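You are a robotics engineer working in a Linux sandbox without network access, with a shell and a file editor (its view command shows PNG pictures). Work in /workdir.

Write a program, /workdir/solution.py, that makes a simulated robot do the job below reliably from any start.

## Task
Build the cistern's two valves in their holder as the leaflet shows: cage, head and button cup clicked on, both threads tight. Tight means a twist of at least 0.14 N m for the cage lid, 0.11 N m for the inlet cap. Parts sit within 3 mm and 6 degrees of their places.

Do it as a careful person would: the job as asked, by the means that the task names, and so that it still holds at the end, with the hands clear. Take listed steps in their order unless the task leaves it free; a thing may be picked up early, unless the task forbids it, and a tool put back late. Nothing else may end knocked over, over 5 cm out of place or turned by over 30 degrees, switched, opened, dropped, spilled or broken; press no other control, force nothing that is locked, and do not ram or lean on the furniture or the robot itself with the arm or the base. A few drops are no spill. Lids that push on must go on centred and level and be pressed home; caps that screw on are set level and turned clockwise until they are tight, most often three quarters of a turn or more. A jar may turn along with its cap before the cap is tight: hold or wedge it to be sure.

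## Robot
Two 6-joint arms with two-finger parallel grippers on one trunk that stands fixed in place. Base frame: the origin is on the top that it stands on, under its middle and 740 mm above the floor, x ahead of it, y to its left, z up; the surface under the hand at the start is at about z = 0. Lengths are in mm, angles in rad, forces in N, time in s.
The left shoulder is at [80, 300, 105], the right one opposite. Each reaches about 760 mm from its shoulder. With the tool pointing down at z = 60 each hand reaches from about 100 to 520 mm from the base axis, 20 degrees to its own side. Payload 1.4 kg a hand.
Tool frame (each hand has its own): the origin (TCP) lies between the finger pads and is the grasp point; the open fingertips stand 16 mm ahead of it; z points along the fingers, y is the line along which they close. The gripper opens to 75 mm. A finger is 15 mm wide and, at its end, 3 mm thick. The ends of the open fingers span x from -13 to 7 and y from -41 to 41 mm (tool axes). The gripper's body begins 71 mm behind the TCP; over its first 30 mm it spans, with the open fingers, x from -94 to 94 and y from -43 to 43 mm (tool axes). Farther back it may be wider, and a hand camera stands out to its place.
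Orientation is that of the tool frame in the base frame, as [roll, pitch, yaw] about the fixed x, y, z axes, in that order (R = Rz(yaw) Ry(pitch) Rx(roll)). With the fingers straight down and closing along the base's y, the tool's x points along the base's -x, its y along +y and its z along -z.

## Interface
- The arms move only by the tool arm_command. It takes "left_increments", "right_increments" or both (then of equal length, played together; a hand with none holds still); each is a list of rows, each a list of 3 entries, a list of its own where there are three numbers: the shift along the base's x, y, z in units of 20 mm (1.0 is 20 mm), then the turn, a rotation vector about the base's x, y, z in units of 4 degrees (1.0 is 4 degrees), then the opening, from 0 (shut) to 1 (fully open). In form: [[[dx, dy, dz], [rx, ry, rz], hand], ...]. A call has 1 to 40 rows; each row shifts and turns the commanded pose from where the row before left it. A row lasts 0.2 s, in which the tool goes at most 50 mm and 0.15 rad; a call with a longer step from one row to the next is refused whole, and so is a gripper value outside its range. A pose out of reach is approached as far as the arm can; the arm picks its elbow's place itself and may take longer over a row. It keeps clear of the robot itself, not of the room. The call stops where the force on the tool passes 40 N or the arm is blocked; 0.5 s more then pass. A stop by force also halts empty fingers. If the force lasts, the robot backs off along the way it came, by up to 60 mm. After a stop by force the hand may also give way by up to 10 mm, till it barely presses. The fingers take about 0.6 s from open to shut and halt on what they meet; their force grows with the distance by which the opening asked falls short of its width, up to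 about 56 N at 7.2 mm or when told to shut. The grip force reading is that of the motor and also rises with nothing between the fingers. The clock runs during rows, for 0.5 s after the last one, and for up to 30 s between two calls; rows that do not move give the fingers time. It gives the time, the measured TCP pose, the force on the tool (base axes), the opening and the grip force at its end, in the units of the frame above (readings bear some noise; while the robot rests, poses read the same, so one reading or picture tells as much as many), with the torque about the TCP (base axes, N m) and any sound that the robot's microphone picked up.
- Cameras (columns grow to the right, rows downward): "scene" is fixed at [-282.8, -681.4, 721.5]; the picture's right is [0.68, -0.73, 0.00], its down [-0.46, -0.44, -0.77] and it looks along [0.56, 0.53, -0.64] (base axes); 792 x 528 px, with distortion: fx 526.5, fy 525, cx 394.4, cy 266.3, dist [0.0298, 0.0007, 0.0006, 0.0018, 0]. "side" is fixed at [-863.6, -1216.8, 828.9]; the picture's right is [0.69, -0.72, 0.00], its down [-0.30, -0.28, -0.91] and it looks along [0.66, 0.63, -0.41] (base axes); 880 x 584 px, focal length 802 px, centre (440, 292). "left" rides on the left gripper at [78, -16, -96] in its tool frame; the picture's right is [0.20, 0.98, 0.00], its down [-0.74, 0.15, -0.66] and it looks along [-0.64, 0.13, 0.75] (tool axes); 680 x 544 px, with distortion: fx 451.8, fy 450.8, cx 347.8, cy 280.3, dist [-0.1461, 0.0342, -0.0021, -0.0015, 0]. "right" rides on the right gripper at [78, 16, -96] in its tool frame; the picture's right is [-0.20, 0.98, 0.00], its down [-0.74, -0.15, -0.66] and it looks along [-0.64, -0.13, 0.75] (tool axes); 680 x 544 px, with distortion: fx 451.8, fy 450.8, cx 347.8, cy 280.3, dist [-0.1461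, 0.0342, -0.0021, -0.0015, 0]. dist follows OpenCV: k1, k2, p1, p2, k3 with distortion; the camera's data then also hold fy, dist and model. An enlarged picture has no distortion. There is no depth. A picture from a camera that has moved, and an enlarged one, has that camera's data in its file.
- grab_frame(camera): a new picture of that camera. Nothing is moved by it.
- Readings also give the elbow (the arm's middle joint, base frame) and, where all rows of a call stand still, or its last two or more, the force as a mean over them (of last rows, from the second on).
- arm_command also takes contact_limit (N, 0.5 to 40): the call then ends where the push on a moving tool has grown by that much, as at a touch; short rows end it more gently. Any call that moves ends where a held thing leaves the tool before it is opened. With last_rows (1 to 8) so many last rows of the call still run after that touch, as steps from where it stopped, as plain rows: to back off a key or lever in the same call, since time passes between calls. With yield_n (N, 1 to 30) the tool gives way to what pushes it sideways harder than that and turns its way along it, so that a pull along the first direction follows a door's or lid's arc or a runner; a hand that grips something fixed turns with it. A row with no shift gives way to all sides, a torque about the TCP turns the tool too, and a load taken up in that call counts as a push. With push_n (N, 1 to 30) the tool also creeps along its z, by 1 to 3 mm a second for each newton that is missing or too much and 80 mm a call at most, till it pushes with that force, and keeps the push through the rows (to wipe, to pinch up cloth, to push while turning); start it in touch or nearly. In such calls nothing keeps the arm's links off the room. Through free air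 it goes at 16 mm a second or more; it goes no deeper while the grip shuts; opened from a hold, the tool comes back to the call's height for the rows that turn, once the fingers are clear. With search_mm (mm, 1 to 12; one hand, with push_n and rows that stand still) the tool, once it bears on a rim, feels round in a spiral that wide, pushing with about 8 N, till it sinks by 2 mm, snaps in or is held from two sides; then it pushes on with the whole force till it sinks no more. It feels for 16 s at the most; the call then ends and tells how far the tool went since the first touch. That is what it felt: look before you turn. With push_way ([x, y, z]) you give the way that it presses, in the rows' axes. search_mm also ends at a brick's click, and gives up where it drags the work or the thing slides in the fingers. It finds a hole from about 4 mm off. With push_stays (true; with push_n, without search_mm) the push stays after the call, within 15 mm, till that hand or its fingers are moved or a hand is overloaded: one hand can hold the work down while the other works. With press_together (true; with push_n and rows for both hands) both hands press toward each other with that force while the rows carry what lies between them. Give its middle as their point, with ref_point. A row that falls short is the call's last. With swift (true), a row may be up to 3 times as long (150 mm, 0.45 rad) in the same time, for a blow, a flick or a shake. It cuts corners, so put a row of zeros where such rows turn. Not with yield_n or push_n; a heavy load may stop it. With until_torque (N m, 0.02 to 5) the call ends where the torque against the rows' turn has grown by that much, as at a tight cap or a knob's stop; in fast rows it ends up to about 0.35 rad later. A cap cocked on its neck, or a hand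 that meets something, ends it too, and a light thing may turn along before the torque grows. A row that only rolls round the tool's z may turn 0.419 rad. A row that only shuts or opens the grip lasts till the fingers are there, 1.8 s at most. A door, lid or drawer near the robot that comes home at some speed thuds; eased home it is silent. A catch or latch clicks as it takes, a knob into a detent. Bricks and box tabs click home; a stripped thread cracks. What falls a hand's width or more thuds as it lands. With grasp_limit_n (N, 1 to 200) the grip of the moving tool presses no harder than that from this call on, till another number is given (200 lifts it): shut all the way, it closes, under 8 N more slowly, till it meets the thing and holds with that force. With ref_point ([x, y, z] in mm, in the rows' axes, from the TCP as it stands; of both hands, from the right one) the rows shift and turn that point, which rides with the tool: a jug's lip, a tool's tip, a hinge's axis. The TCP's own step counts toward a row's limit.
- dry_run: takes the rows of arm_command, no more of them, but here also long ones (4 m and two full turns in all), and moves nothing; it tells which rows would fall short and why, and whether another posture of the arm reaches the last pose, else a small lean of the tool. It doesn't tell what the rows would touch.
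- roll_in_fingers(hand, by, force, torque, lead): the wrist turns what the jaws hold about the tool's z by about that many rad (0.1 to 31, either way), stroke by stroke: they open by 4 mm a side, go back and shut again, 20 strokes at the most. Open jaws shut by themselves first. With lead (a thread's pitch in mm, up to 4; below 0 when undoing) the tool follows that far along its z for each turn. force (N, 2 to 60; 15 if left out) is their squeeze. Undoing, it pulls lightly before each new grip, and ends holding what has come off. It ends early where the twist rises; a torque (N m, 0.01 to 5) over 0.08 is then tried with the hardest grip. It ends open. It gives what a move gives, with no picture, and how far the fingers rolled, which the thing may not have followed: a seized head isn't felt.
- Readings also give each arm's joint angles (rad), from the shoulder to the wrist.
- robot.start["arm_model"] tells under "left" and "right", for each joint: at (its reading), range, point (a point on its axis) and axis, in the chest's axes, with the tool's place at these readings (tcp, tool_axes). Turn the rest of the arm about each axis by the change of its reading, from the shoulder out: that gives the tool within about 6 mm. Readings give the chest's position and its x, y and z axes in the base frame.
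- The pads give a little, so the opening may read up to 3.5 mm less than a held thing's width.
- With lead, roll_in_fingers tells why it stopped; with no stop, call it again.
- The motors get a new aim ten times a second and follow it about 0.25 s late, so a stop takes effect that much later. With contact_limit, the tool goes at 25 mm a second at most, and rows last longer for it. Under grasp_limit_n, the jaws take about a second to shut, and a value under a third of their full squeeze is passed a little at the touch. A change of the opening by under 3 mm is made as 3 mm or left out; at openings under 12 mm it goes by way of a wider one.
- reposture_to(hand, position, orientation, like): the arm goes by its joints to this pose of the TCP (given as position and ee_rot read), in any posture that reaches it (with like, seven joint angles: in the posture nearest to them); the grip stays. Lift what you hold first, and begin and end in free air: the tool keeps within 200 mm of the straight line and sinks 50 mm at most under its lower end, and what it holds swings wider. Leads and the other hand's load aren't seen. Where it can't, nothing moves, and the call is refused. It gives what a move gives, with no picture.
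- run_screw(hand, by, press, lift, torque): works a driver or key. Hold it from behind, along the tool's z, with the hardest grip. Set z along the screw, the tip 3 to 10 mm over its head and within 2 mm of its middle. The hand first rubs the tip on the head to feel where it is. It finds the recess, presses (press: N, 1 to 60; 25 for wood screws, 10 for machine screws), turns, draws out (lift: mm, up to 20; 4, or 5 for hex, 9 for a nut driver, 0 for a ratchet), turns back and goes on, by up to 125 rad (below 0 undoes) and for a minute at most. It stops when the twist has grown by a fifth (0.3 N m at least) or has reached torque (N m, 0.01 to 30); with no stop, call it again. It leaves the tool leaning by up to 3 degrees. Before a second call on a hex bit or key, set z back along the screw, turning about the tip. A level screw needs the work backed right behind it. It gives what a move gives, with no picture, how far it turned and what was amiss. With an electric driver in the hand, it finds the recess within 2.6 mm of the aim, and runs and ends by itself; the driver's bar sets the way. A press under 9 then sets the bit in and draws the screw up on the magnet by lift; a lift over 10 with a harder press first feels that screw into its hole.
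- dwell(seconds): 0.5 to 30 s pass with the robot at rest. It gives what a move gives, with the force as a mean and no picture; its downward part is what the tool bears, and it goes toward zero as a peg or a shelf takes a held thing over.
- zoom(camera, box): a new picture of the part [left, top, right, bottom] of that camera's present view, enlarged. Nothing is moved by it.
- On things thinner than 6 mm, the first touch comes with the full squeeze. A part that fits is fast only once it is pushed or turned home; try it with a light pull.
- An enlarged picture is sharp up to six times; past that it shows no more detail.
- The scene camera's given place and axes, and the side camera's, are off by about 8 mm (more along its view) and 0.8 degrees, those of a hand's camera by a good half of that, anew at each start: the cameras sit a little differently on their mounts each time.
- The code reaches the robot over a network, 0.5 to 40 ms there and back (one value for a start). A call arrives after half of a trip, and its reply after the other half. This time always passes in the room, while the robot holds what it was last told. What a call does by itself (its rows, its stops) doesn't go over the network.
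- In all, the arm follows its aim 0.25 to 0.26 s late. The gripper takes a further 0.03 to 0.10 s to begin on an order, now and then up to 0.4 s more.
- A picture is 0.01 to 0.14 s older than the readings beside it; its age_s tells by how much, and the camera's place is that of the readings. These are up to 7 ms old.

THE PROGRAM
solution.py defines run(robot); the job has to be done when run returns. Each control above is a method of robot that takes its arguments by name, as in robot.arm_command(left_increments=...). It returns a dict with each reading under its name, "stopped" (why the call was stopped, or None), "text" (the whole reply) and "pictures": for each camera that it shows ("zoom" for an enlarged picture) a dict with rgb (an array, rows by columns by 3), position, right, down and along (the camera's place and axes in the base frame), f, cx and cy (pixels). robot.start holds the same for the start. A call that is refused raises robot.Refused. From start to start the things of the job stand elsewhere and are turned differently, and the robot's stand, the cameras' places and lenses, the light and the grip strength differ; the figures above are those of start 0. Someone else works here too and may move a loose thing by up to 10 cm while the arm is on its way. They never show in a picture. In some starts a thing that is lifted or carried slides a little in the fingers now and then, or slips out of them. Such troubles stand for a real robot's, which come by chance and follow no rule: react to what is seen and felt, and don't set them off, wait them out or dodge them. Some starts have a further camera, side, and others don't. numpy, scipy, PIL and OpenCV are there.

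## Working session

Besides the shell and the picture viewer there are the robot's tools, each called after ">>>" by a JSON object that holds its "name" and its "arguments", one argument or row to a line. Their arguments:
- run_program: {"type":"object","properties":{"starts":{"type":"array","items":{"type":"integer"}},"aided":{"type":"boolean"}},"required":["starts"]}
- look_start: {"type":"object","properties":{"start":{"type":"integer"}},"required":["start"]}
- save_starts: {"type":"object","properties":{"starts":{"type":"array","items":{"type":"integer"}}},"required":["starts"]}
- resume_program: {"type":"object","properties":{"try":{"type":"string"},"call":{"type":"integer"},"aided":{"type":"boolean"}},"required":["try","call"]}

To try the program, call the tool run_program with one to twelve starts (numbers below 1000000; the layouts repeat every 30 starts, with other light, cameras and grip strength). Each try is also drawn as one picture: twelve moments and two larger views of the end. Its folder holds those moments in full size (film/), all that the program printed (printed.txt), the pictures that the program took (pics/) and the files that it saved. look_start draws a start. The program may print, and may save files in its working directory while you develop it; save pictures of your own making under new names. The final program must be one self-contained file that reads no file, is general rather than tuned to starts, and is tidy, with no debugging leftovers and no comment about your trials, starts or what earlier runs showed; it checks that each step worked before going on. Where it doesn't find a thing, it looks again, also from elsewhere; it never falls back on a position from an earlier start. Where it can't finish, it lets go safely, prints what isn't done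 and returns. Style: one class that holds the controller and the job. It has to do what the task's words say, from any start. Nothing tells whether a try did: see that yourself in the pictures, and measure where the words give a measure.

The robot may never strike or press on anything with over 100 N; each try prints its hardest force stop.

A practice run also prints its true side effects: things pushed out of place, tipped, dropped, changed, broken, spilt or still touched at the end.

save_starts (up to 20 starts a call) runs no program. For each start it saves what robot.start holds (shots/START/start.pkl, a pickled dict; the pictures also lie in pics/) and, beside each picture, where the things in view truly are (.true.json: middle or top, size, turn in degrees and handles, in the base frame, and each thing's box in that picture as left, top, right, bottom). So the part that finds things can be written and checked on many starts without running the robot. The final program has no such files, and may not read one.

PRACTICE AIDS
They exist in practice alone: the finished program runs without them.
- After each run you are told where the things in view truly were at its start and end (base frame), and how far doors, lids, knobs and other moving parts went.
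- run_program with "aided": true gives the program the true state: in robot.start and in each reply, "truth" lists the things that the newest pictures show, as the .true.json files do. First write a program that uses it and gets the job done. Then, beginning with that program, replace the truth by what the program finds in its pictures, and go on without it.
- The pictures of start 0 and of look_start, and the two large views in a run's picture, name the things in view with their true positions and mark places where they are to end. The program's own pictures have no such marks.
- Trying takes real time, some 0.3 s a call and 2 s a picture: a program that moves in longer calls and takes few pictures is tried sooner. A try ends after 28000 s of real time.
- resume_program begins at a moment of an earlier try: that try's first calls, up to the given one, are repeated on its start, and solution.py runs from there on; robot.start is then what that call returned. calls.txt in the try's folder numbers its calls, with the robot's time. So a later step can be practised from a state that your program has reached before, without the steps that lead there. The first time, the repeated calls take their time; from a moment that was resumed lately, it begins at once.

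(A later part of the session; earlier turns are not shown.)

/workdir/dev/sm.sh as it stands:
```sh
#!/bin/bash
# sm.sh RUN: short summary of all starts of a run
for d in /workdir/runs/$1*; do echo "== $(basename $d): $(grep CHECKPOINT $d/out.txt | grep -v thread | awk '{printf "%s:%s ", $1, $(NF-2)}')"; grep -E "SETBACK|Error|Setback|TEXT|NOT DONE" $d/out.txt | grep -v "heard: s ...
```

>>> {"name": "run_program", "arguments": {
  "starts": [91,93,96,99,102,103,106,110,111,112,113,115]
}}

```text
start 91: the program ran to its end; ended at 1075 s after 851 calls; force stops 0; side effects: none; picture: runs/054_start91/film.png
truly, at the start (base frame, mm): large gasket middle [439.0, -8.0, 6.0], turned -25.0 degrees; valve seat middle [575.0, -87.0, 77.0], turned 14.0 degrees; flush seal middle [185.0, -280.0, 8.0], turned 12.0 degrees; lift tube middle [160.0, 65.0, 43.0], turned 37.0 degrees; flush float middle [233.0, -199.0, 18.0], turned 161.0 degrees; full flush ring middle [486.0, -188.0, 11.0], turned -62.0 degrees; half flush stud middle [74.0, -108.0, 16.0], turned 153.0 degrees; small gasket middle [216.0, -353.0, 5.0], turned 52.0 degrees; inlet riser middle [475.0, -504.0, 16.0], turned -174.0 degrees; height ring middle [242.0, -640.0, 7.0], turned -179.0 degrees; inlet float middle [286.0, -279.0, 24.0], turned 101.0 degrees; inlet diaphragm middle [467.0, -756.0, 14.0], turned 159.0 degrees; valve cage middle [204.0, -94.0, 28.0], turned 176.0 degrees; cage lid middle [431.0, 186.0, 14.0], turned 175.0 degrees; button cup middle [327.0, -44.0, 14.0], turned -118.0 degrees; inlet head middle [331.0, -564.0, 19.0], turned -142.0 degrees
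truly, at the end (base frame, mm): large gasket middle [390.0, -255.0, 46.0], turned -80.0 degrees; valve seat middle [390.0, -255.0, 95.0], turned -1.0 degrees; flush seal middle [390.0, -255.0, 77.0], turned -147.0 degrees; lift tube middle [390.0, -255.0, 128.0], turned -34.0 degrees; flush float middle [391.0, -255.0, 107.0], turned 111.0 degrees; full flush ring middle [390.0, -254.0, 209.0], turned -43.0 degrees; half flush stud middle [390.0, -254.0, 214.0], turned 112.0 degrees; small gasket middle [390.0, -390.0, 45.0], turned 17.0 degrees; inlet riser middle [390.0, -390.0, 114.0], turned 87.0 degrees; height ring middle [390.0, -390.0, 112.0], turned -168.0 degrees; inlet float middle [390.0, -389.0, 143.0], turned 30.0 degrees; inlet diaphragm middle [390.0, -390.0, 232.0], turned 147.0 degrees; valve cage middle [390.0, -255.0, 119.0], turned 141.0 degrees; cage lid middle [390.0, -255.0, 181.0], turned 177.0 degrees; button cup middle [390.0, -255.0, 197.0], turned -85.0 degrees; inlet head middle [390.0, -390.0, 211.0], turned -168.0 degrees

start 93: the program ran to its end; ended at 1259 s after 945 calls; force stops 0; side effects: none; picture: runs/054_start93/film.png
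truly, at the start (base frame, mm): large gasket middle [295.0, -40.0, 6.0], turned 132.0 degrees; valve seat middle [543.0, 148.0, 77.0], turned 83.0 degrees; flush seal middle [168.0, -253.0, 8.0], turned -92.0 degrees; lift tube middle [239.0, -250.0, 43.0], turned -3.0 degrees; flush float middle [86.0, -6.0, 18.0], turned 170.0 degrees; full flush ring middle [105.0, -88.0, 11.0], turned 76.0 degrees; half flush stud middle [269.0, 259.0, 16.0], turned -83.0 degrees; small gasket middle [230.0, -184.0, 5.0], turned 126.0 degrees; inlet riser middle [268.0, -463.0, 16.0], turned 145.0 degrees; height ring middle [204.0, -25.0, 7.0], turned 171.0 degrees; inlet float middle [180.0, -566.0, 24.0], turned 122.0 degrees; inlet diaphragm middle [388.0, -539.0, 14.0], turned 10.0 degrees; valve cage middle [368.0, 229.0, 28.0], turned -173.0 degrees; cage lid middle [385.0, 121.0, 14.0], turned -143.0 degrees; button cup middle [285.0, 104.0, 14.0], turned -107.0 degrees; inlet head middle [150.0, -450.0, 19.0], turned -175.0 degrees
truly, at the end (base frame, mm): large gasket middle [390.0, -155.0, 46.0], turned 123.0 degrees; valve seat middle [390.0, -155.0, 95.0], turned -2.0 degrees; flush seal middle [390.0, -156.0, 77.0], turned -83.0 degrees; lift tube middle [390.0, -155.0, 128.0], turned 12.0 degrees; flush float middle [390.0, -155.0, 107.0], turned -90.0 degrees; full flush ring middle [390.0, -155.0, 209.0], turned -34.0 degrees; half flush stud middle [390.0, -155.0, 214.0], turned -131.0 degrees; small gasket middle [390.0, -289.0, 45.0], turned 114.0 degrees; inlet riser middle [390.0, -290.0, 114.0], turned -92.0 degrees; height ring middle [390.0, -290.0, 112.0], turned 50.0 degrees; inlet float middle [390.0, -291.0, 143.0], turned 149.0 degrees;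 inlet diaphragm middle [390.0, -290.0, 232.0], turned -11.0 degrees; valve cage middle [390.0, -155.0, 119.0], turned 44.0 degrees; cage lid middle [390.0, -155.0, 181.0], turned -134.0 degrees; button cup middle [390.0, -155.0, 197.0], turned -142.0 degrees; inlet head middle [390.0, -290.0, 211.0], turned -60.0 degrees

start 96: the program ran to its end; ended at 1362 s after 1140 calls; force stops 0; side effects: none; picture: runs/054_start96/film.png
truly, at the start (base frame, mm): large gasket middle [330.0, 480.0, 6.0], turned 112.0 degrees; valve seat middle [534.0, 245.0, 77.0], turned 81.0 degrees; flush seal middle [130.0, 218.0, 8.0], turned -158.0 degrees; lift tube middle [671.0, 151.0, 43.0], turned 159.0 degrees; flush float middle [410.0, 228.0, 18.0], turned 144.0 degrees; full flush ring middle [362.0, 301.0, 11.0], turned -142.0 degrees; half flush stud middle [241.0, 379.0, 16.0], turned 28.0 degrees; small gasket middle [311.0, 245.0, 5.0], turned 3.0 degrees; inlet riser middle [131.0, 1.0, 16.0], turned -130.0 degrees; height ring middle [292.0, 114.0, 7.0], turned 110.0 degrees; inlet float middle [469.0, -13.0, 24.0], turned 138.0 degrees; inlet diaphragm middle [396.0, -129.0, 14.0], turned -73.0 degrees; valve cage middle [825.0, 255.0, 28.0], turned -28.0 degrees; cage lid middle [631.0, 353.0, 14.0], turned -67.0 degrees; button cup middle [710.0, 421.0, 14.0], turned 80.0 degrees; inlet head middle [245.0, -254.0, 19.0], turned 57.0 degrees
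truly, at the end (base frame, mm): large gasket middle [449.0, 110.0, 46.0], turned 18.0 degrees; valve seat middle [449.0, 110.0, 95.0], turned -136.0 degrees; flush seal middle [450.0, 109.0, 77.0], turned 88.0 degrees; lift tube middle [449.0, 109.0, 128.0], turned 135.0 degrees; flush float middle [449.0, 109.0, 107.0], turned 103.0 degrees; full flush ring middle [449.0, 110.0, 209.0], turned 135.0 degrees; half flush stud middle [449.0, 110.0, 214.0], turned 21.0 degrees; small gasket middle [354.0, 14.0, 45.0], turned -57.0 degrees; inlet riser middle [354.0, 14.0, 114.0], turned 131.0 degrees; height ring middle [354.0, 15.0, 112.0], turned 93.0 degrees; inlet float middle [354.0, 15.0, 143.0], turned 106.0 degrees; inlet diaphragm middle [354.0, 14.0, 232.0], turned -129.0 degrees; valve cage middle [449.0, 110.0, 119.0], turned 147.0 degrees; cage lid middle [449.0, 110.0, 181.0], turned -92.0 degrees; button cup middle [449.0, 110.0, 197.0], turned -3.0 degrees; inlet head middle [354.0, 14.0, 211.0], turned 76.0 degrees

start 99: the program ran to its end; ended at 1001 s after 791 calls; force stops 0; side effects: none; picture: runs/054_start99/film.png
truly, at the start (base frame, mm): large gasket middle [238.0, -203.0, 6.0], turned -87.0 degrees; valve seat middle [551.0, 190.0, 77.0], turned 101.0 degrees; flush seal middle [307.0, -411.0, 8.0], turned -20.0 degrees; lift tube middle [268.0, 222.0, 43.0], turned -99.0 degrees; flush float middle [123.0, -111.0, 18.0], turned -103.0 degrees; full flush ring middle [298.0, 5.0, 11.0], turned -111.0 degrees; half flush stud middle [285.0, -55.0, 16.0], turned 39.0 degrees; small gasket middle [205.0, 8.0, 5.0], turned 92.0 degrees; inlet riser middle [241.0, -380.0, 96.0], turned 171.0 degrees; height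 ring middle [513.0, -488.0, 7.0], turned 35.0 degrees; inlet float middle [226.0, -458.0, 24.0], turned 163.0 degrees; inlet diaphragm middle [448.0, -626.0, 14.0], turned 166.0 degrees; valve cage middle [314.0, 119.0, 28.0], turned -165.0 degrees; cage lid middle [148.0, 124.0, 14.0], turned -84.0 degrees; button cup middle [360.0, 216.0, 14.0], turned -173.0 degrees; inlet head middle [149.0, -193.0, 19.0], turned 89.0 degrees
truly, at the end (base frame, mm): large gasket middle [390.0, -155.0, 46.0], turned -155.0 degrees; valve seat middle [390.0, -155.0, 95.0], turned 88.0 degrees; flush seal middle [390.0, -155.0, 77.0], turned 75.0 degrees; lift tube middle [390.0, -155.0, 128.0], turned -152.0 degrees; flush float middle [391.0, -155.0, 107.0], turned 161.0 degrees; full flush ring middle [391.0, -155.0, 209.0], turned -179.0 degrees; half flush stud middle [391.0, -155.0, 214.0], turned 46.0 degrees; small gasket middle [390.0, -290.0, 45.0], turned -35.0 degrees; inlet riser middle [390.0, -290.0, 114.0], turned -94.0 degrees; height ring middle [390.0, -290.0, 112.0], turned 32.0 degrees; inlet float middle [389.0, -290.0, 143.0], turned -93.0 degrees; inlet diaphragm middle [390.0, -289.0, 232.0], turned 136.0 degrees; valve cage middle [390.0, -155.0, 119.0], turned 141.0 degrees; cage lid middle [390.0, -155.0, 181.0], turned -122.0 degrees; button cup middle [390.0, -155.0, 197.0], turned 165.0 degrees; inlet head middle [390.0, -290.0, 211.0], turned 91.0 degrees

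start 102: the program ran to its end; ended at 1429 s after 1082 calls; force stops 0; side effects: none; picture: runs/054_start102/film.png
truly, at the start (base frame, mm): large gasket middle [265.0, -97.0, 6.0], turned 161.0 degrees; valve seat middle [491.0, 40.0, 77.0], turned 14.0 degrees; flush seal middle [254.0, -9.0, 8.0], turned -26.0 degrees; lift tube middle [473.0, -87.0, 43.0], turned 17.0 degrees; flush float middle [159.0, -137.0, 18.0], turned -95.0 degrees; full flush ring middle [250.0, 69.0, 11.0], turned -163.0 degrees; half flush stud middle [119.0, 158.0, 16.0], turned 35.0 degrees; small gasket middle [177.0, 10.0, 5.0], turned -21.0 degrees; inlet riser middle [319.0, -483.0, 16.0], turned -10.0 degrees; height ring middle [137.0, -521.0, 7.0], turned 61.0 degrees; inlet float middle [173.0, -431.0, 24.0], turned -62.0 degrees; inlet diaphragm middle [412.0, -556.0, 14.0], turned 57.0 degrees; valve cage middle [336.0, 195.0, 28.0], turned -78.0 degrees; cage lid middle [525.0, 139.0, 14.0], turned 79.0 degrees; button cup middle [328.0, 32.0, 14.0], turned 76.0 degrees; inlet head middle [241.0, -243.0, 19.0], turned -111.0 degrees
truly, at the end (base frame, mm): large gasket middle [390.0, -155.0, 46.0], turned 96.0 degrees; valve seat middle [390.0, -155.0, 95.0], turned -1.0 degrees; flush seal middle [390.0, -156.0, 77.0], turned -29.0 degrees; lift tube middle [390.0, -155.0, 128.0], turned 31.0 degrees; flush float middle [391.0, -154.0, 107.0], turned -97.0 degrees; full flush ring middle [391.0, -155.0, 209.0], turned -170.0 degrees; half flush stud middle [390.0, -155.0, 214.0], turned -53.0 degrees; small gasket middle [390.0, -291.0, 45.0], turned 168.0 degrees; inlet riser middle [390.0, -290.0, 114.0], turned 87.0 degrees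; height ring middle [390.0, -290.0, 112.0], turned 163.0 degrees; inlet float middle [391.0, -290.0, 143.0], turned -36.0 degrees; inlet diaphragm middle [389.0, -290.0, 232.0], turned 68.0 degrees; valve cage middle [390.0, -155.0, 119.0], turned 140.0 degrees; cage lid middle [390.0, -155.0, 181.0], turned 105.0 degrees; button cup middle [390.0, -155.0, 197.0], turned 59.0 degrees; inlet head middle [390.0, -290.0, 211.0], turned -85.0 degrees

start 103: the program ran to its end; ended at 1097 s after 884 calls; force stops 0; side effects: none; picture: runs/054_start103/film.png
truly, at the start (base frame, mm): large gasket middle [236.0, -257.0, 6.0], turned 22.0 degrees; valve seat middle [104.0, 53.0, 77.0], turned -75.0 degrees; flush seal middle [221.0, -139.0, 8.0], turned -19.0 degrees; lift tube middle [235.0, -4.0, 43.0], turned -112.0 degrees; flush float middle [171.0, 232.0, 18.0], turned -178.0 degrees; full flush ring middle [388.0, 352.0, 11.0], turned -171.0 degrees; half flush stud middle [250.0, 231.0, 16.0], turned 35.0 degrees; small gasket middle [101.0, -85.0, 5.0], turned -120.0 degrees; inlet riser middle [423.0, -161.0, 16.0], turned 174.0 degrees; height ring middle [170.0, -56.0, 7.0], turned -167.0 degrees; inlet float middle [380.0, -493.0, 24.0], turned -129.0 degrees; inlet diaphragm middle [203.0, -348.0, 14.0], turned 107.0 degrees; valve cage middle [458.0, 182.0, 60.0], turned -68.0 degrees; cage lid middle [437.0, 8.0, 14.0], turned -91.0 degrees; button cup middle [86.0, 140.0, 14.0], turned -10.0 degrees; inlet head middle [263.0, -554.0, 19.0], turned -81.0 degrees
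truly, at the end (base frame, mm): large gasket middle [340.0, -55.0, 46.0], turned 96.0 degrees; valve seat middle [340.0, -55.0, 95.0], turned -91.0 degrees; flush seal middle [340.0, -56.0, 77.0], turned 5.0 degrees; flush float middle [339.0, -55.0, 107.0], turned 103.0 degrees; full flush ring middle [339.0, -55.0, 209.0], turned 172.0 degrees; half flush stud middle [339.0, -55.0, 214.0], turned -14.0 degrees; small gasket middle [340.0, -190.0, 45.0], turned -61.0 degrees; inlet riser middle [340.0, -190.0, 114.0], turned 177.0 degrees; inlet float middle [341.0, -190.0, 143.0], turned -65.0 degrees; inlet diaphragm middle [340.0, -190.0, 232.0], turned -46.0 degrees; valve cage middle [340.0, -55.0, 119.0], turned -119.0 degrees; cage lid middle [340.0, -55.0, 181.0], turned -8.0 degrees; button cup middle [340.0, -55.0, 197.0], turned -103.0 degrees; inlet head middle [340.0, -190.0, 211.0], turned -168.0 degrees; inlet cap middle [339.0, -190.0, 234.0], turned -9.0 degrees; riser holder middle [370.0, -335.0, 13.0], turned -90.0 degrees

start 106: the program ran to its end; ended at 974 s after 781 calls; force stops 0; side effects: none; picture: runs/054_start106/film.png
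truly, at the start (base frame, mm): large gasket middle [207.0, 215.0, 6.0], turned -117.0 degrees; valve seat middle [501.0, 463.0, 77.0], turned -102.0 degrees; flush seal middle [299.0, -99.0, 8.0], turned 42.0 degrees; lift tube middle [498.0, 128.0, 43.0], turned 44.0 degrees; flush float middle [182.0, 331.0, 18.0], turned -87.0 degrees; full flush ring middle [407.0, 670.0, 11.0], turned 46.0 degrees; half flush stud middle [530.0, 595.0, 16.0], turned -69.0 degrees; small gasket middle [286.0, 136.0, 5.0], turned -153.0 degrees; inlet riser middle [150.0, -106.0, 16.0], turned -100.0 degrees; height ring middle [373.0, -231.0, 7.0], turned 82.0 degrees; inlet float middle [137.0, 124.0, 24.0], turned -89.0 degrees; inlet diaphragm middle [487.0, -44.0, 14.0], turned 176.0 degrees; valve cage middle [352.0, 510.0, 28.0], turned -149.0 degrees; cage lid middle [120.0, 479.0, 14.0], turned 58.0 degrees; button cup middle [338.0, 388.0, 14.0], turned -15.0 degrees; inlet head middle [502.0, 56.0, 19.0], turned 2.0 degrees
truly, at the end (base frame, mm): large gasket middle [391.0, 245.0, 46.0], turned -36.0 degrees; valve seat middle [390.0, 245.0, 95.0], turned -91.0 degrees; flush seal middle [391.0, 245.0, 77.0], turned 88.0 degrees; flush float middle [390.0, 245.0, 107.0], turned -165.0 degrees; full flush ring middle [391.0, 245.0, 209.0], turned 0.0 degrees; half flush stud middle [391.0, 245.0, 214.0], turned -130.0 degrees; small gasket middle [390.0, 109.0, 45.0], turned 174.0 degrees; inlet riser middle [390.0, 110.0, 114.0], turned 176.0 degrees; height ring middle [390.0, 110.0, 112.0], turned 104.0 degrees; inlet float middle [389.0, 110.0, 143.0], turned -142.0 degrees; inlet diaphragm middle [390.0, 110.0, 232.0], turned 105.0 degrees; valve cage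 middle [390.0, 245.0, 119.0], turned 108.0 degrees; cage lid middle [390.0, 245.0, 181.0], turned 58.0 degrees; button cup middle [390.0, 245.0, 197.0], turned 2.0 degrees; inlet head middle [390.0, 110.0, 211.0], turned 47.0 degrees; inlet cap middle [389.0, 110.0, 234.0], turned -94.0 degrees

start 110: the program ran to its end; ended at 1146 s after 920 calls; force stops 0; side effects: none; picture: runs/054_start110/film.png
truly, at the start (base frame, mm): large gasket middle [262.0, 344.0, 6.0], turned -26.0 degrees; valve seat middle [370.0, 532.0, 28.0], turned -17.0 degrees; flush seal middle [288.0, 136.0, 8.0], turned -48.0 degrees; lift tube middle [436.0, 733.0, 43.0], turned 121.0 degrees; flush float middle [446.0, 627.0, 18.0], turned 106.0 degrees; full flush ring middle [232.0, 748.0, 11.0], turned -149.0 degrees; half flush stud middle [242.0, 561.0, 16.0], turned -26.0 degrees; small gasket middle [499.0, 331.0, 5.0], turned 25.0 degrees; inlet riser middle [130.0, -25.0, 16.0], turned 170.0 degrees; height ring middle [142.0, 240.0, 7.0], turned 65.0 degrees; inlet float middle [243.0, 15.0, 24.0], turned 125.0 degrees; inlet diaphragm middle [281.0, 210.0, 14.0], turned -109.0 degrees; valve cage middle [331.0, 693.0, 28.0], turned 142.0 degrees; cage lid middle [309.0, 562.0, 14.0], turned -71.0 degrees; button cup middle [199.0, 481.0, 14.0], turned 138.0 degrees; inlet head middle [463.0, -55.0, 19.0], turned 124.0 degrees
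truly, at the end (base frame, mm): large gasket middle [390.0, 346.0, 46.0], turned -89.0 degrees; valve seat middle [390.0, 345.0, 95.0], turned -91.0 degrees; flush seal middle [390.0, 345.0, 77.0], turned -67.0 degrees; lift tube middle [391.0, 345.0, 128.0], turned 53.0 degrees; flush float middle [391.0, 346.0, 107.0], turned 27.0 degrees; full flush ring middle [391.0, 345.0, 209.0], turned 156.0 degrees; half flush stud middle [390.0, 345.0, 214.0], turned -124.0 degrees; small gasket middle [390.0, 209.0, 45.0], turned -25.0 degrees; inlet riser middle [390.0, 210.0, 114.0], turned 177.0 degrees; height ring middle [390.0, 210.0, 112.0], turned 105.0 degrees; inlet float middle [390.0, 210.0, 143.0], turned 122.0 degrees; inlet diaphragm middle [390.0, 210.0, 232.0], turned -53.0 degrees; valve cage middle [390.0, 345.0, 119.0], turned 161.0 degrees; cage lid middle [390.0, 345.0, 181.0], turned -110.0 degrees; button cup middle [390.0, 345.0, 197.0], turned 114.0 degrees; inlet head middle [390.0, 210.0, 211.0], turned 163.0 degrees

start 111: the program ran to its end; ended at 1118 s after 897 calls; force stops 0; side effects: none; picture: runs/054_start111/film.png
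truly, at the start (base frame, mm): large gasket middle [284.0, -173.0, 6.0], turned -93.0 degrees; valve seat middle [224.0, 170.0, 77.0], turned 10.0 degrees; flush seal middle [315.0, -8.0, 8.0], turned 176.0 degrees; lift tube middle [387.0, 123.0, 43.0], turned -105.0 degrees; flush float middle [224.0, -15.0, 18.0], turned -69.0 degrees; full flush ring middle [108.0, -52.0, 11.0], turned -156.0 degrees; half flush stud middle [495.0, -65.0, 16.0], turned 27.0 degrees; small gasket middle [279.0, -322.0, 5.0], turned -93.0 degrees; inlet riser middle [471.0, -439.0, 22.0], turned -173.0 degrees; height ring middle [290.0, -478.0, 7.0], turned -18.0 degrees; inlet float middle [195.0, -290.0, 24.0], turned 46.0 degrees; inlet diaphragm middle [221.0, -438.0, 14.0], turned 165.0 degrees; valve cage middle [512.0, 161.0, 28.0], turned -97.0 degrees; cage lid middle [144.0, -155.0, 14.0], turned -97.0 degrees; button cup middle [258.0, 69.0, 14.0], turned 21.0 degrees; inlet head middle [197.0, -501.0, 19.0], turned -147.0 degrees
truly, at the end (base frame, mm): large gasket middle [389.0, -155.0, 46.0], turned -42.0 degrees; valve seat middle [390.0, -155.0, 95.0], turned -2.0 degrees; flush seal middle [390.0, -155.0, 77.0], turned 110.0 degrees; lift tube middle [390.0, -155.0, 128.0], turned -153.0 degrees; flush float middle [390.0, -154.0, 107.0], turned -147.0 degrees; full flush ring middle [391.0, -155.0, 209.0], turned 98.0 degrees; half flush stud middle [390.0, -155.0, 214.0], turned -37.0 degrees; small gasket middle [391.0, -290.0, 45.0], turned -63.0 degrees; inlet riser middle [390.0, -290.0, 114.0], turned 86.0 degrees; height ring middle [390.0, -290.0, 112.0], turned 65.0 degrees; inlet float middle [390.0, -289.0, 143.0], turned 114.0 degrees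; inlet diaphragm middle [390.0, -290.0, 232.0], turned 106.0 degrees; valve cage middle [390.0, -155.0, 119.0], turned 100.0 degrees; cage lid middle [390.0, -155.0, 181.0], turned -176.0 degrees; button cup middle [390.0, -155.0, 197.0], turned -72.0 degrees; inlet head middle [390.0, -290.0, 211.0], turned -84.0 degrees

start 112: the program ran to its end; ended at 1118 s after 905 calls; force stops 0; side effects: none; picture: runs/054_start112/film.png
truly, at the start (base frame, mm): large gasket middle [184.0, 105.0, 6.0], turned 58.0 degrees; valve seat middle [539.0, 203.0, 41.0], turned 78.0 degrees; flush seal middle [332.0, 283.0, 8.0], turned 71.0 degrees; lift tube middle [259.0, 0.0, 43.0], turned -16.0 degrees; flush float middle [391.0, 442.0, 18.0], turned -72.0 degrees; full flush ring middle [207.0, 445.0, 11.0], turned 158.0 degrees; half flush stud middle [312.0, 521.0, 16.0], turned 119.0 degrees; small gasket middle [290.0, 372.0, 5.0], turned -73.0 degrees; inlet riser middle [500.0, -79.0, 16.0], turned -16.0 degrees; height ring middle [151.0, -25.0, 7.0], turned -47.0 degrees; inlet float middle [263.0, -78.0, 24.0], turned 50.0 degrees; inlet diaphragm middle [429.0, -276.0, 14.0], turned -95.0 degrees; valve cage middle [531.0, 345.0, 28.0], turned -143.0 degrees; cage lid middle [276.0, 127.0, 14.0], turned -114.0 degrees; button cup middle [517.0, 464.0, 14.0], turned 151.0 degrees; inlet head middle [468.0, 114.0, 19.0], turned -170.0 degrees
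truly, at the end (base frame, mm): large gasket middle [390.0, 146.0, 46.0], turned 39.0 degrees; valve seat middle [390.0, 145.0, 95.0], turned 88.0 degrees; flush seal middle [390.0, 145.0, 77.0], turned -7.0 degrees; lift tube middle [389.0, 145.0, 128.0], turned -19.0 degrees; flush float middle [389.0, 145.0, 107.0], turned -90.0 degrees; full flush ring middle [390.0, 144.0, 209.0], turned 146.0 degrees; half flush stud middle [390.0, 145.0, 214.0], turned 1.0 degrees; small gasket middle [389.0, 10.0, 45.0], turned 159.0 degrees; inlet riser middle [390.0, 10.0, 114.0], turned -3.0 degrees; height ring middle [390.0, 11.0, 112.0], turned 40.0 degrees; inlet float middle [389.0, 11.0, 143.0], turned 43.0 degrees; inlet diaphragm middle [390.0, 10.0, 232.0], turned -139.0 degrees; valve cage middle [390.0, 145.0, 119.0], turned -152.0 degrees; cage lid middle [390.0, 145.0, 181.0], turned -113.0 degrees; button cup middle [390.0, 145.0, 197.0], turned 94.0 degrees; inlet head middle [390.0, 10.0, 211.0], turned 10.0 degrees

start 113: the program ran to its end; ended at 1147 s after 940 calls; force stops 0; side effects: none; picture: runs/054_start113/film.png
truly, at the start (base frame, mm): large gasket middle [81.0, -163.0, 6.0], turned -98.0 degrees; valve seat middle [311.0, 132.0, 77.0], turned 18.0 degrees; flush seal middle [236.0, -278.0, 8.0], turned 81.0 degrees; lift tube middle [229.0, 43.0, 43.0], turned -110.0 degrees; flush float middle [430.0, 233.0, 18.0], turned -125.0 degrees; full flush ring middle [389.0, 150.0, 11.0], turned 18.0 degrees; half flush stud middle [332.0, 213.0, 16.0], turned 144.0 degrees; small gasket middle [342.0, -556.0, 5.0], turned 90.0 degrees; inlet riser middle [415.0, -422.0, 30.0], turned -57.0 degrees; height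 ring middle [237.0, -404.0, 7.0], turned -117.0 degrees; inlet float middle [129.0, -467.0, 24.0], turned 62.0 degrees; inlet diaphragm middle [152.0, -280.0, 14.0], turned 32.0 degrees; valve cage middle [496.0, 120.0, 28.0], turned -114.0 degrees; cage lid middle [142.0, 49.0, 14.0], turned 115.0 degrees; button cup middle [224.0, -112.0, 14.0], turned -14.0 degrees; inlet head middle [286.0, -492.0, 19.0], turned 47.0 degrees
truly, at the end (base frame, mm): large gasket middle [340.0, -106.0, 46.0], turned -48.0 degrees; valve seat middle [340.0, -105.0, 95.0], turned -1.0 degrees; flush seal middle [340.0, -106.0, 77.0], turned 74.0 degrees; lift tube middle [340.0, -105.0, 128.0], turned -123.0 degrees; flush float middle [341.0, -105.0, 107.0], turned -136.0 degrees; full flush ring middle [340.0, -105.0, 209.0], turned 8.0 degrees; half flush stud middle [340.0, -105.0, 214.0], turned 103.0 degrees; small gasket middle [340.0, -240.0, 45.0], turned 150.0 degrees; inlet riser middle [340.0, -240.0, 114.0], turned -4.0 degrees; height ring middle [340.0, -240.0, 112.0], turned -25.0 degrees; inlet float middle [339.0, -240.0, 143.0], turned 91.0 degrees; inlet diaphragm middle [340.0, -240.0, 232.0], turned -6.0 degrees; valve cage middle [340.0, -105.0, 119.0], turned 135.0 degrees; cage lid middle [340.0, -105.0, 181.0], turned 43.0 degrees; button cup middle [340.0, -105.0, 197.0], turned 4.0 degrees; inlet head middle [340.0, -240.0, 211.0], turned 58.0 degrees

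start 115: the program ran to its end; ended at 984 s after 820 calls; force stops 0; side effects: none; picture: runs/054_start115/film.png
truly, at the start (base frame, mm): large gasket middle [290.0, -88.0, 6.0], turned -152.0 degrees; valve seat middle [316.0, 131.0, 77.0], turned -62.0 degrees; flush seal middle [211.0, 13.0, 8.0], turned 157.0 degrees; lift tube middle [275.0, -201.0, 43.0], turned 7.0 degrees; flush float middle [162.0, -148.0, 18.0], turned 1.0 degrees; full flush ring middle [238.0, 151.0, 11.0], turned -177.0 degrees; half flush stud middle [239.0, 234.0, 16.0], turned -36.0 degrees; small gasket middle [181.0, -459.0, 5.0], turned -44.0 degrees; inlet riser middle [296.0, -532.0, 25.0], turned 146.0 degrees; height ring middle [286.0, -535.0, 7.0], turned 73.0 degrees; inlet float middle [546.0, -506.0, 24.0], turned -135.0 degrees; inlet diaphragm middle [261.0, -266.0, 14.0], turned 160.0 degrees; valve cage middle [117.0, 106.0, 28.0], turned -67.0 degrees; cage lid middle [511.0, 6.0, 14.0], turned 25.0 degrees; button cup middle [315.0, 17.0, 14.0], turned 158.0 degrees; inlet head middle [514.0, -207.0, 19.0], turned -120.0 degrees
truly, at the end (base frame, mm): large gasket middle [390.0, -156.0, 46.0], turned -145.0 degrees; valve seat middle [390.0, -155.0, 95.0], turned -92.0 degrees; flush seal middle [391.0, -155.0, 77.0], turned 66.0 degrees; lift tube middle [391.0, -155.0, 128.0], turned -39.0 degrees; flush float middle [391.0, -155.0, 107.0], turned 1.0 degrees; full flush ring middle [390.0, -155.0, 209.0], turned 155.0 degrees; half flush stud middle [390.0, -155.0, 214.0], turned -93.0 degrees; small gasket middle [390.0, -290.0, 45.0], turned -18.0 degrees; inlet riser middle [390.0, -290.0, 114.0], turned 87.0 degrees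; height ring middle [390.0, -290.0, 112.0], turned 176.0 degrees; inlet float middle [391.0, -290.0, 143.0], turned -140.0 degrees; inlet diaphragm middle [390.0, -290.0, 232.0], turned 69.0 degrees; valve cage middle [390.0, -155.0, 119.0], turned 150.0 degrees; cage lid middle [390.0, -155.0, 181.0], turned 100.0 degrees; button cup middle [390.0, -155.0, 197.0], turned 146.0 degrees; inlet head middle [390.0, -290.0, 211.0], turned 27.0 degrees
```

```bash
cd /workdir/dev; ./sm.sh 054 130 10 | sed -E 's/^(== [^:]*:).* ([0-9]+:[a-z]+) $/\1 \2/'
```

```text
== 054_start102: 1080:stud
58 SETBACK large gasket it is not right down
62 SETBACK large gasket it is no longer where it was
71 SETBACK large gasket it is not right down
76 SETBACK large gasket it is no longer where it was
84 SETBACK large gasket it is not right down
88 SETBACK large gasket it is no longer where it was
97 SETBACK large gasket it is not right down
102 SETBACK large gasket it is no longer where it was
110 SETBACK large gasket it is not right down
284 SETBACK height ring it is no longer where it was
== 054_start103: 882:stud
== 054_start106: 779:stud
== 054_start110: 918:stud
97 SETBACK inlet riser it cannot be set down with this hold
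100 SETBACK inlet riser it cannot be set down with this hold
253 TEXT right hand out of reach, approached as far as the arm can: row 5 (row 5: the arm would meet the robot's body; short by 10
254 SETBACK height ring the arm cannot get there
360 SETBACK flush seal the fingers missed it
368 SETBACK flush seal it is not right down
422 SETBACK lift tube it is not right down
== 054_start111: 895:stud
463 SETBACK valve cage it is no longer where it was
== 054_start112: 903:stud
159 SETBACK inlet riser it is not right down
248 SETBACK valve seat the place is out of reach
== 054_start113: 938:stud
29 TEXT left hand out of reach, approached as far as the arm can: row 6 (row 6: the arm would meet the robot's body; short by 4.0 
30 SETBACK large gasket the arm cannot get there
158 SETBACK inlet riser it is not right down
306 SETBACK flush seal the fingers missed it
== 054_start115: 818:stud
== 054_start91: 849:stud
468 SETBACK valve cage it does not look as expected
== 054_start93: 943:stud
398 SETBACK lift tube it does not look as expected
483 TEXT right hand out of reach, approached as far as the arm can: row 5 (row 5: the arm would meet the robot's body; short by 5.
484 SETBACK flush float the arm cannot get there
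571 SETBACK valve cage it does not look as expected
MISSING ['full flush ring'] leaflet
== 054_start96: 1138:stud
86 TEXT stopped in row 1 (right hand): the held thing left the tool; the commanded pose is now the measured one
284 SETBACK valve seat it does not go on
331 SETBACK valve seat it does not show on its place
337 SETBACK valve seat no hand can take it
672 SETBACK valve cage no hand can take it
674 SETBACK valve cage no hand can take it
676 SETBACK valve cage no hand can take it
678 SETBACK valve cage no hand can take it
680 SETBACK valve cage no hand can take it
695 SETBACK valve cage it cannot be set down with this hold
== 054_start99: 789:stud
```

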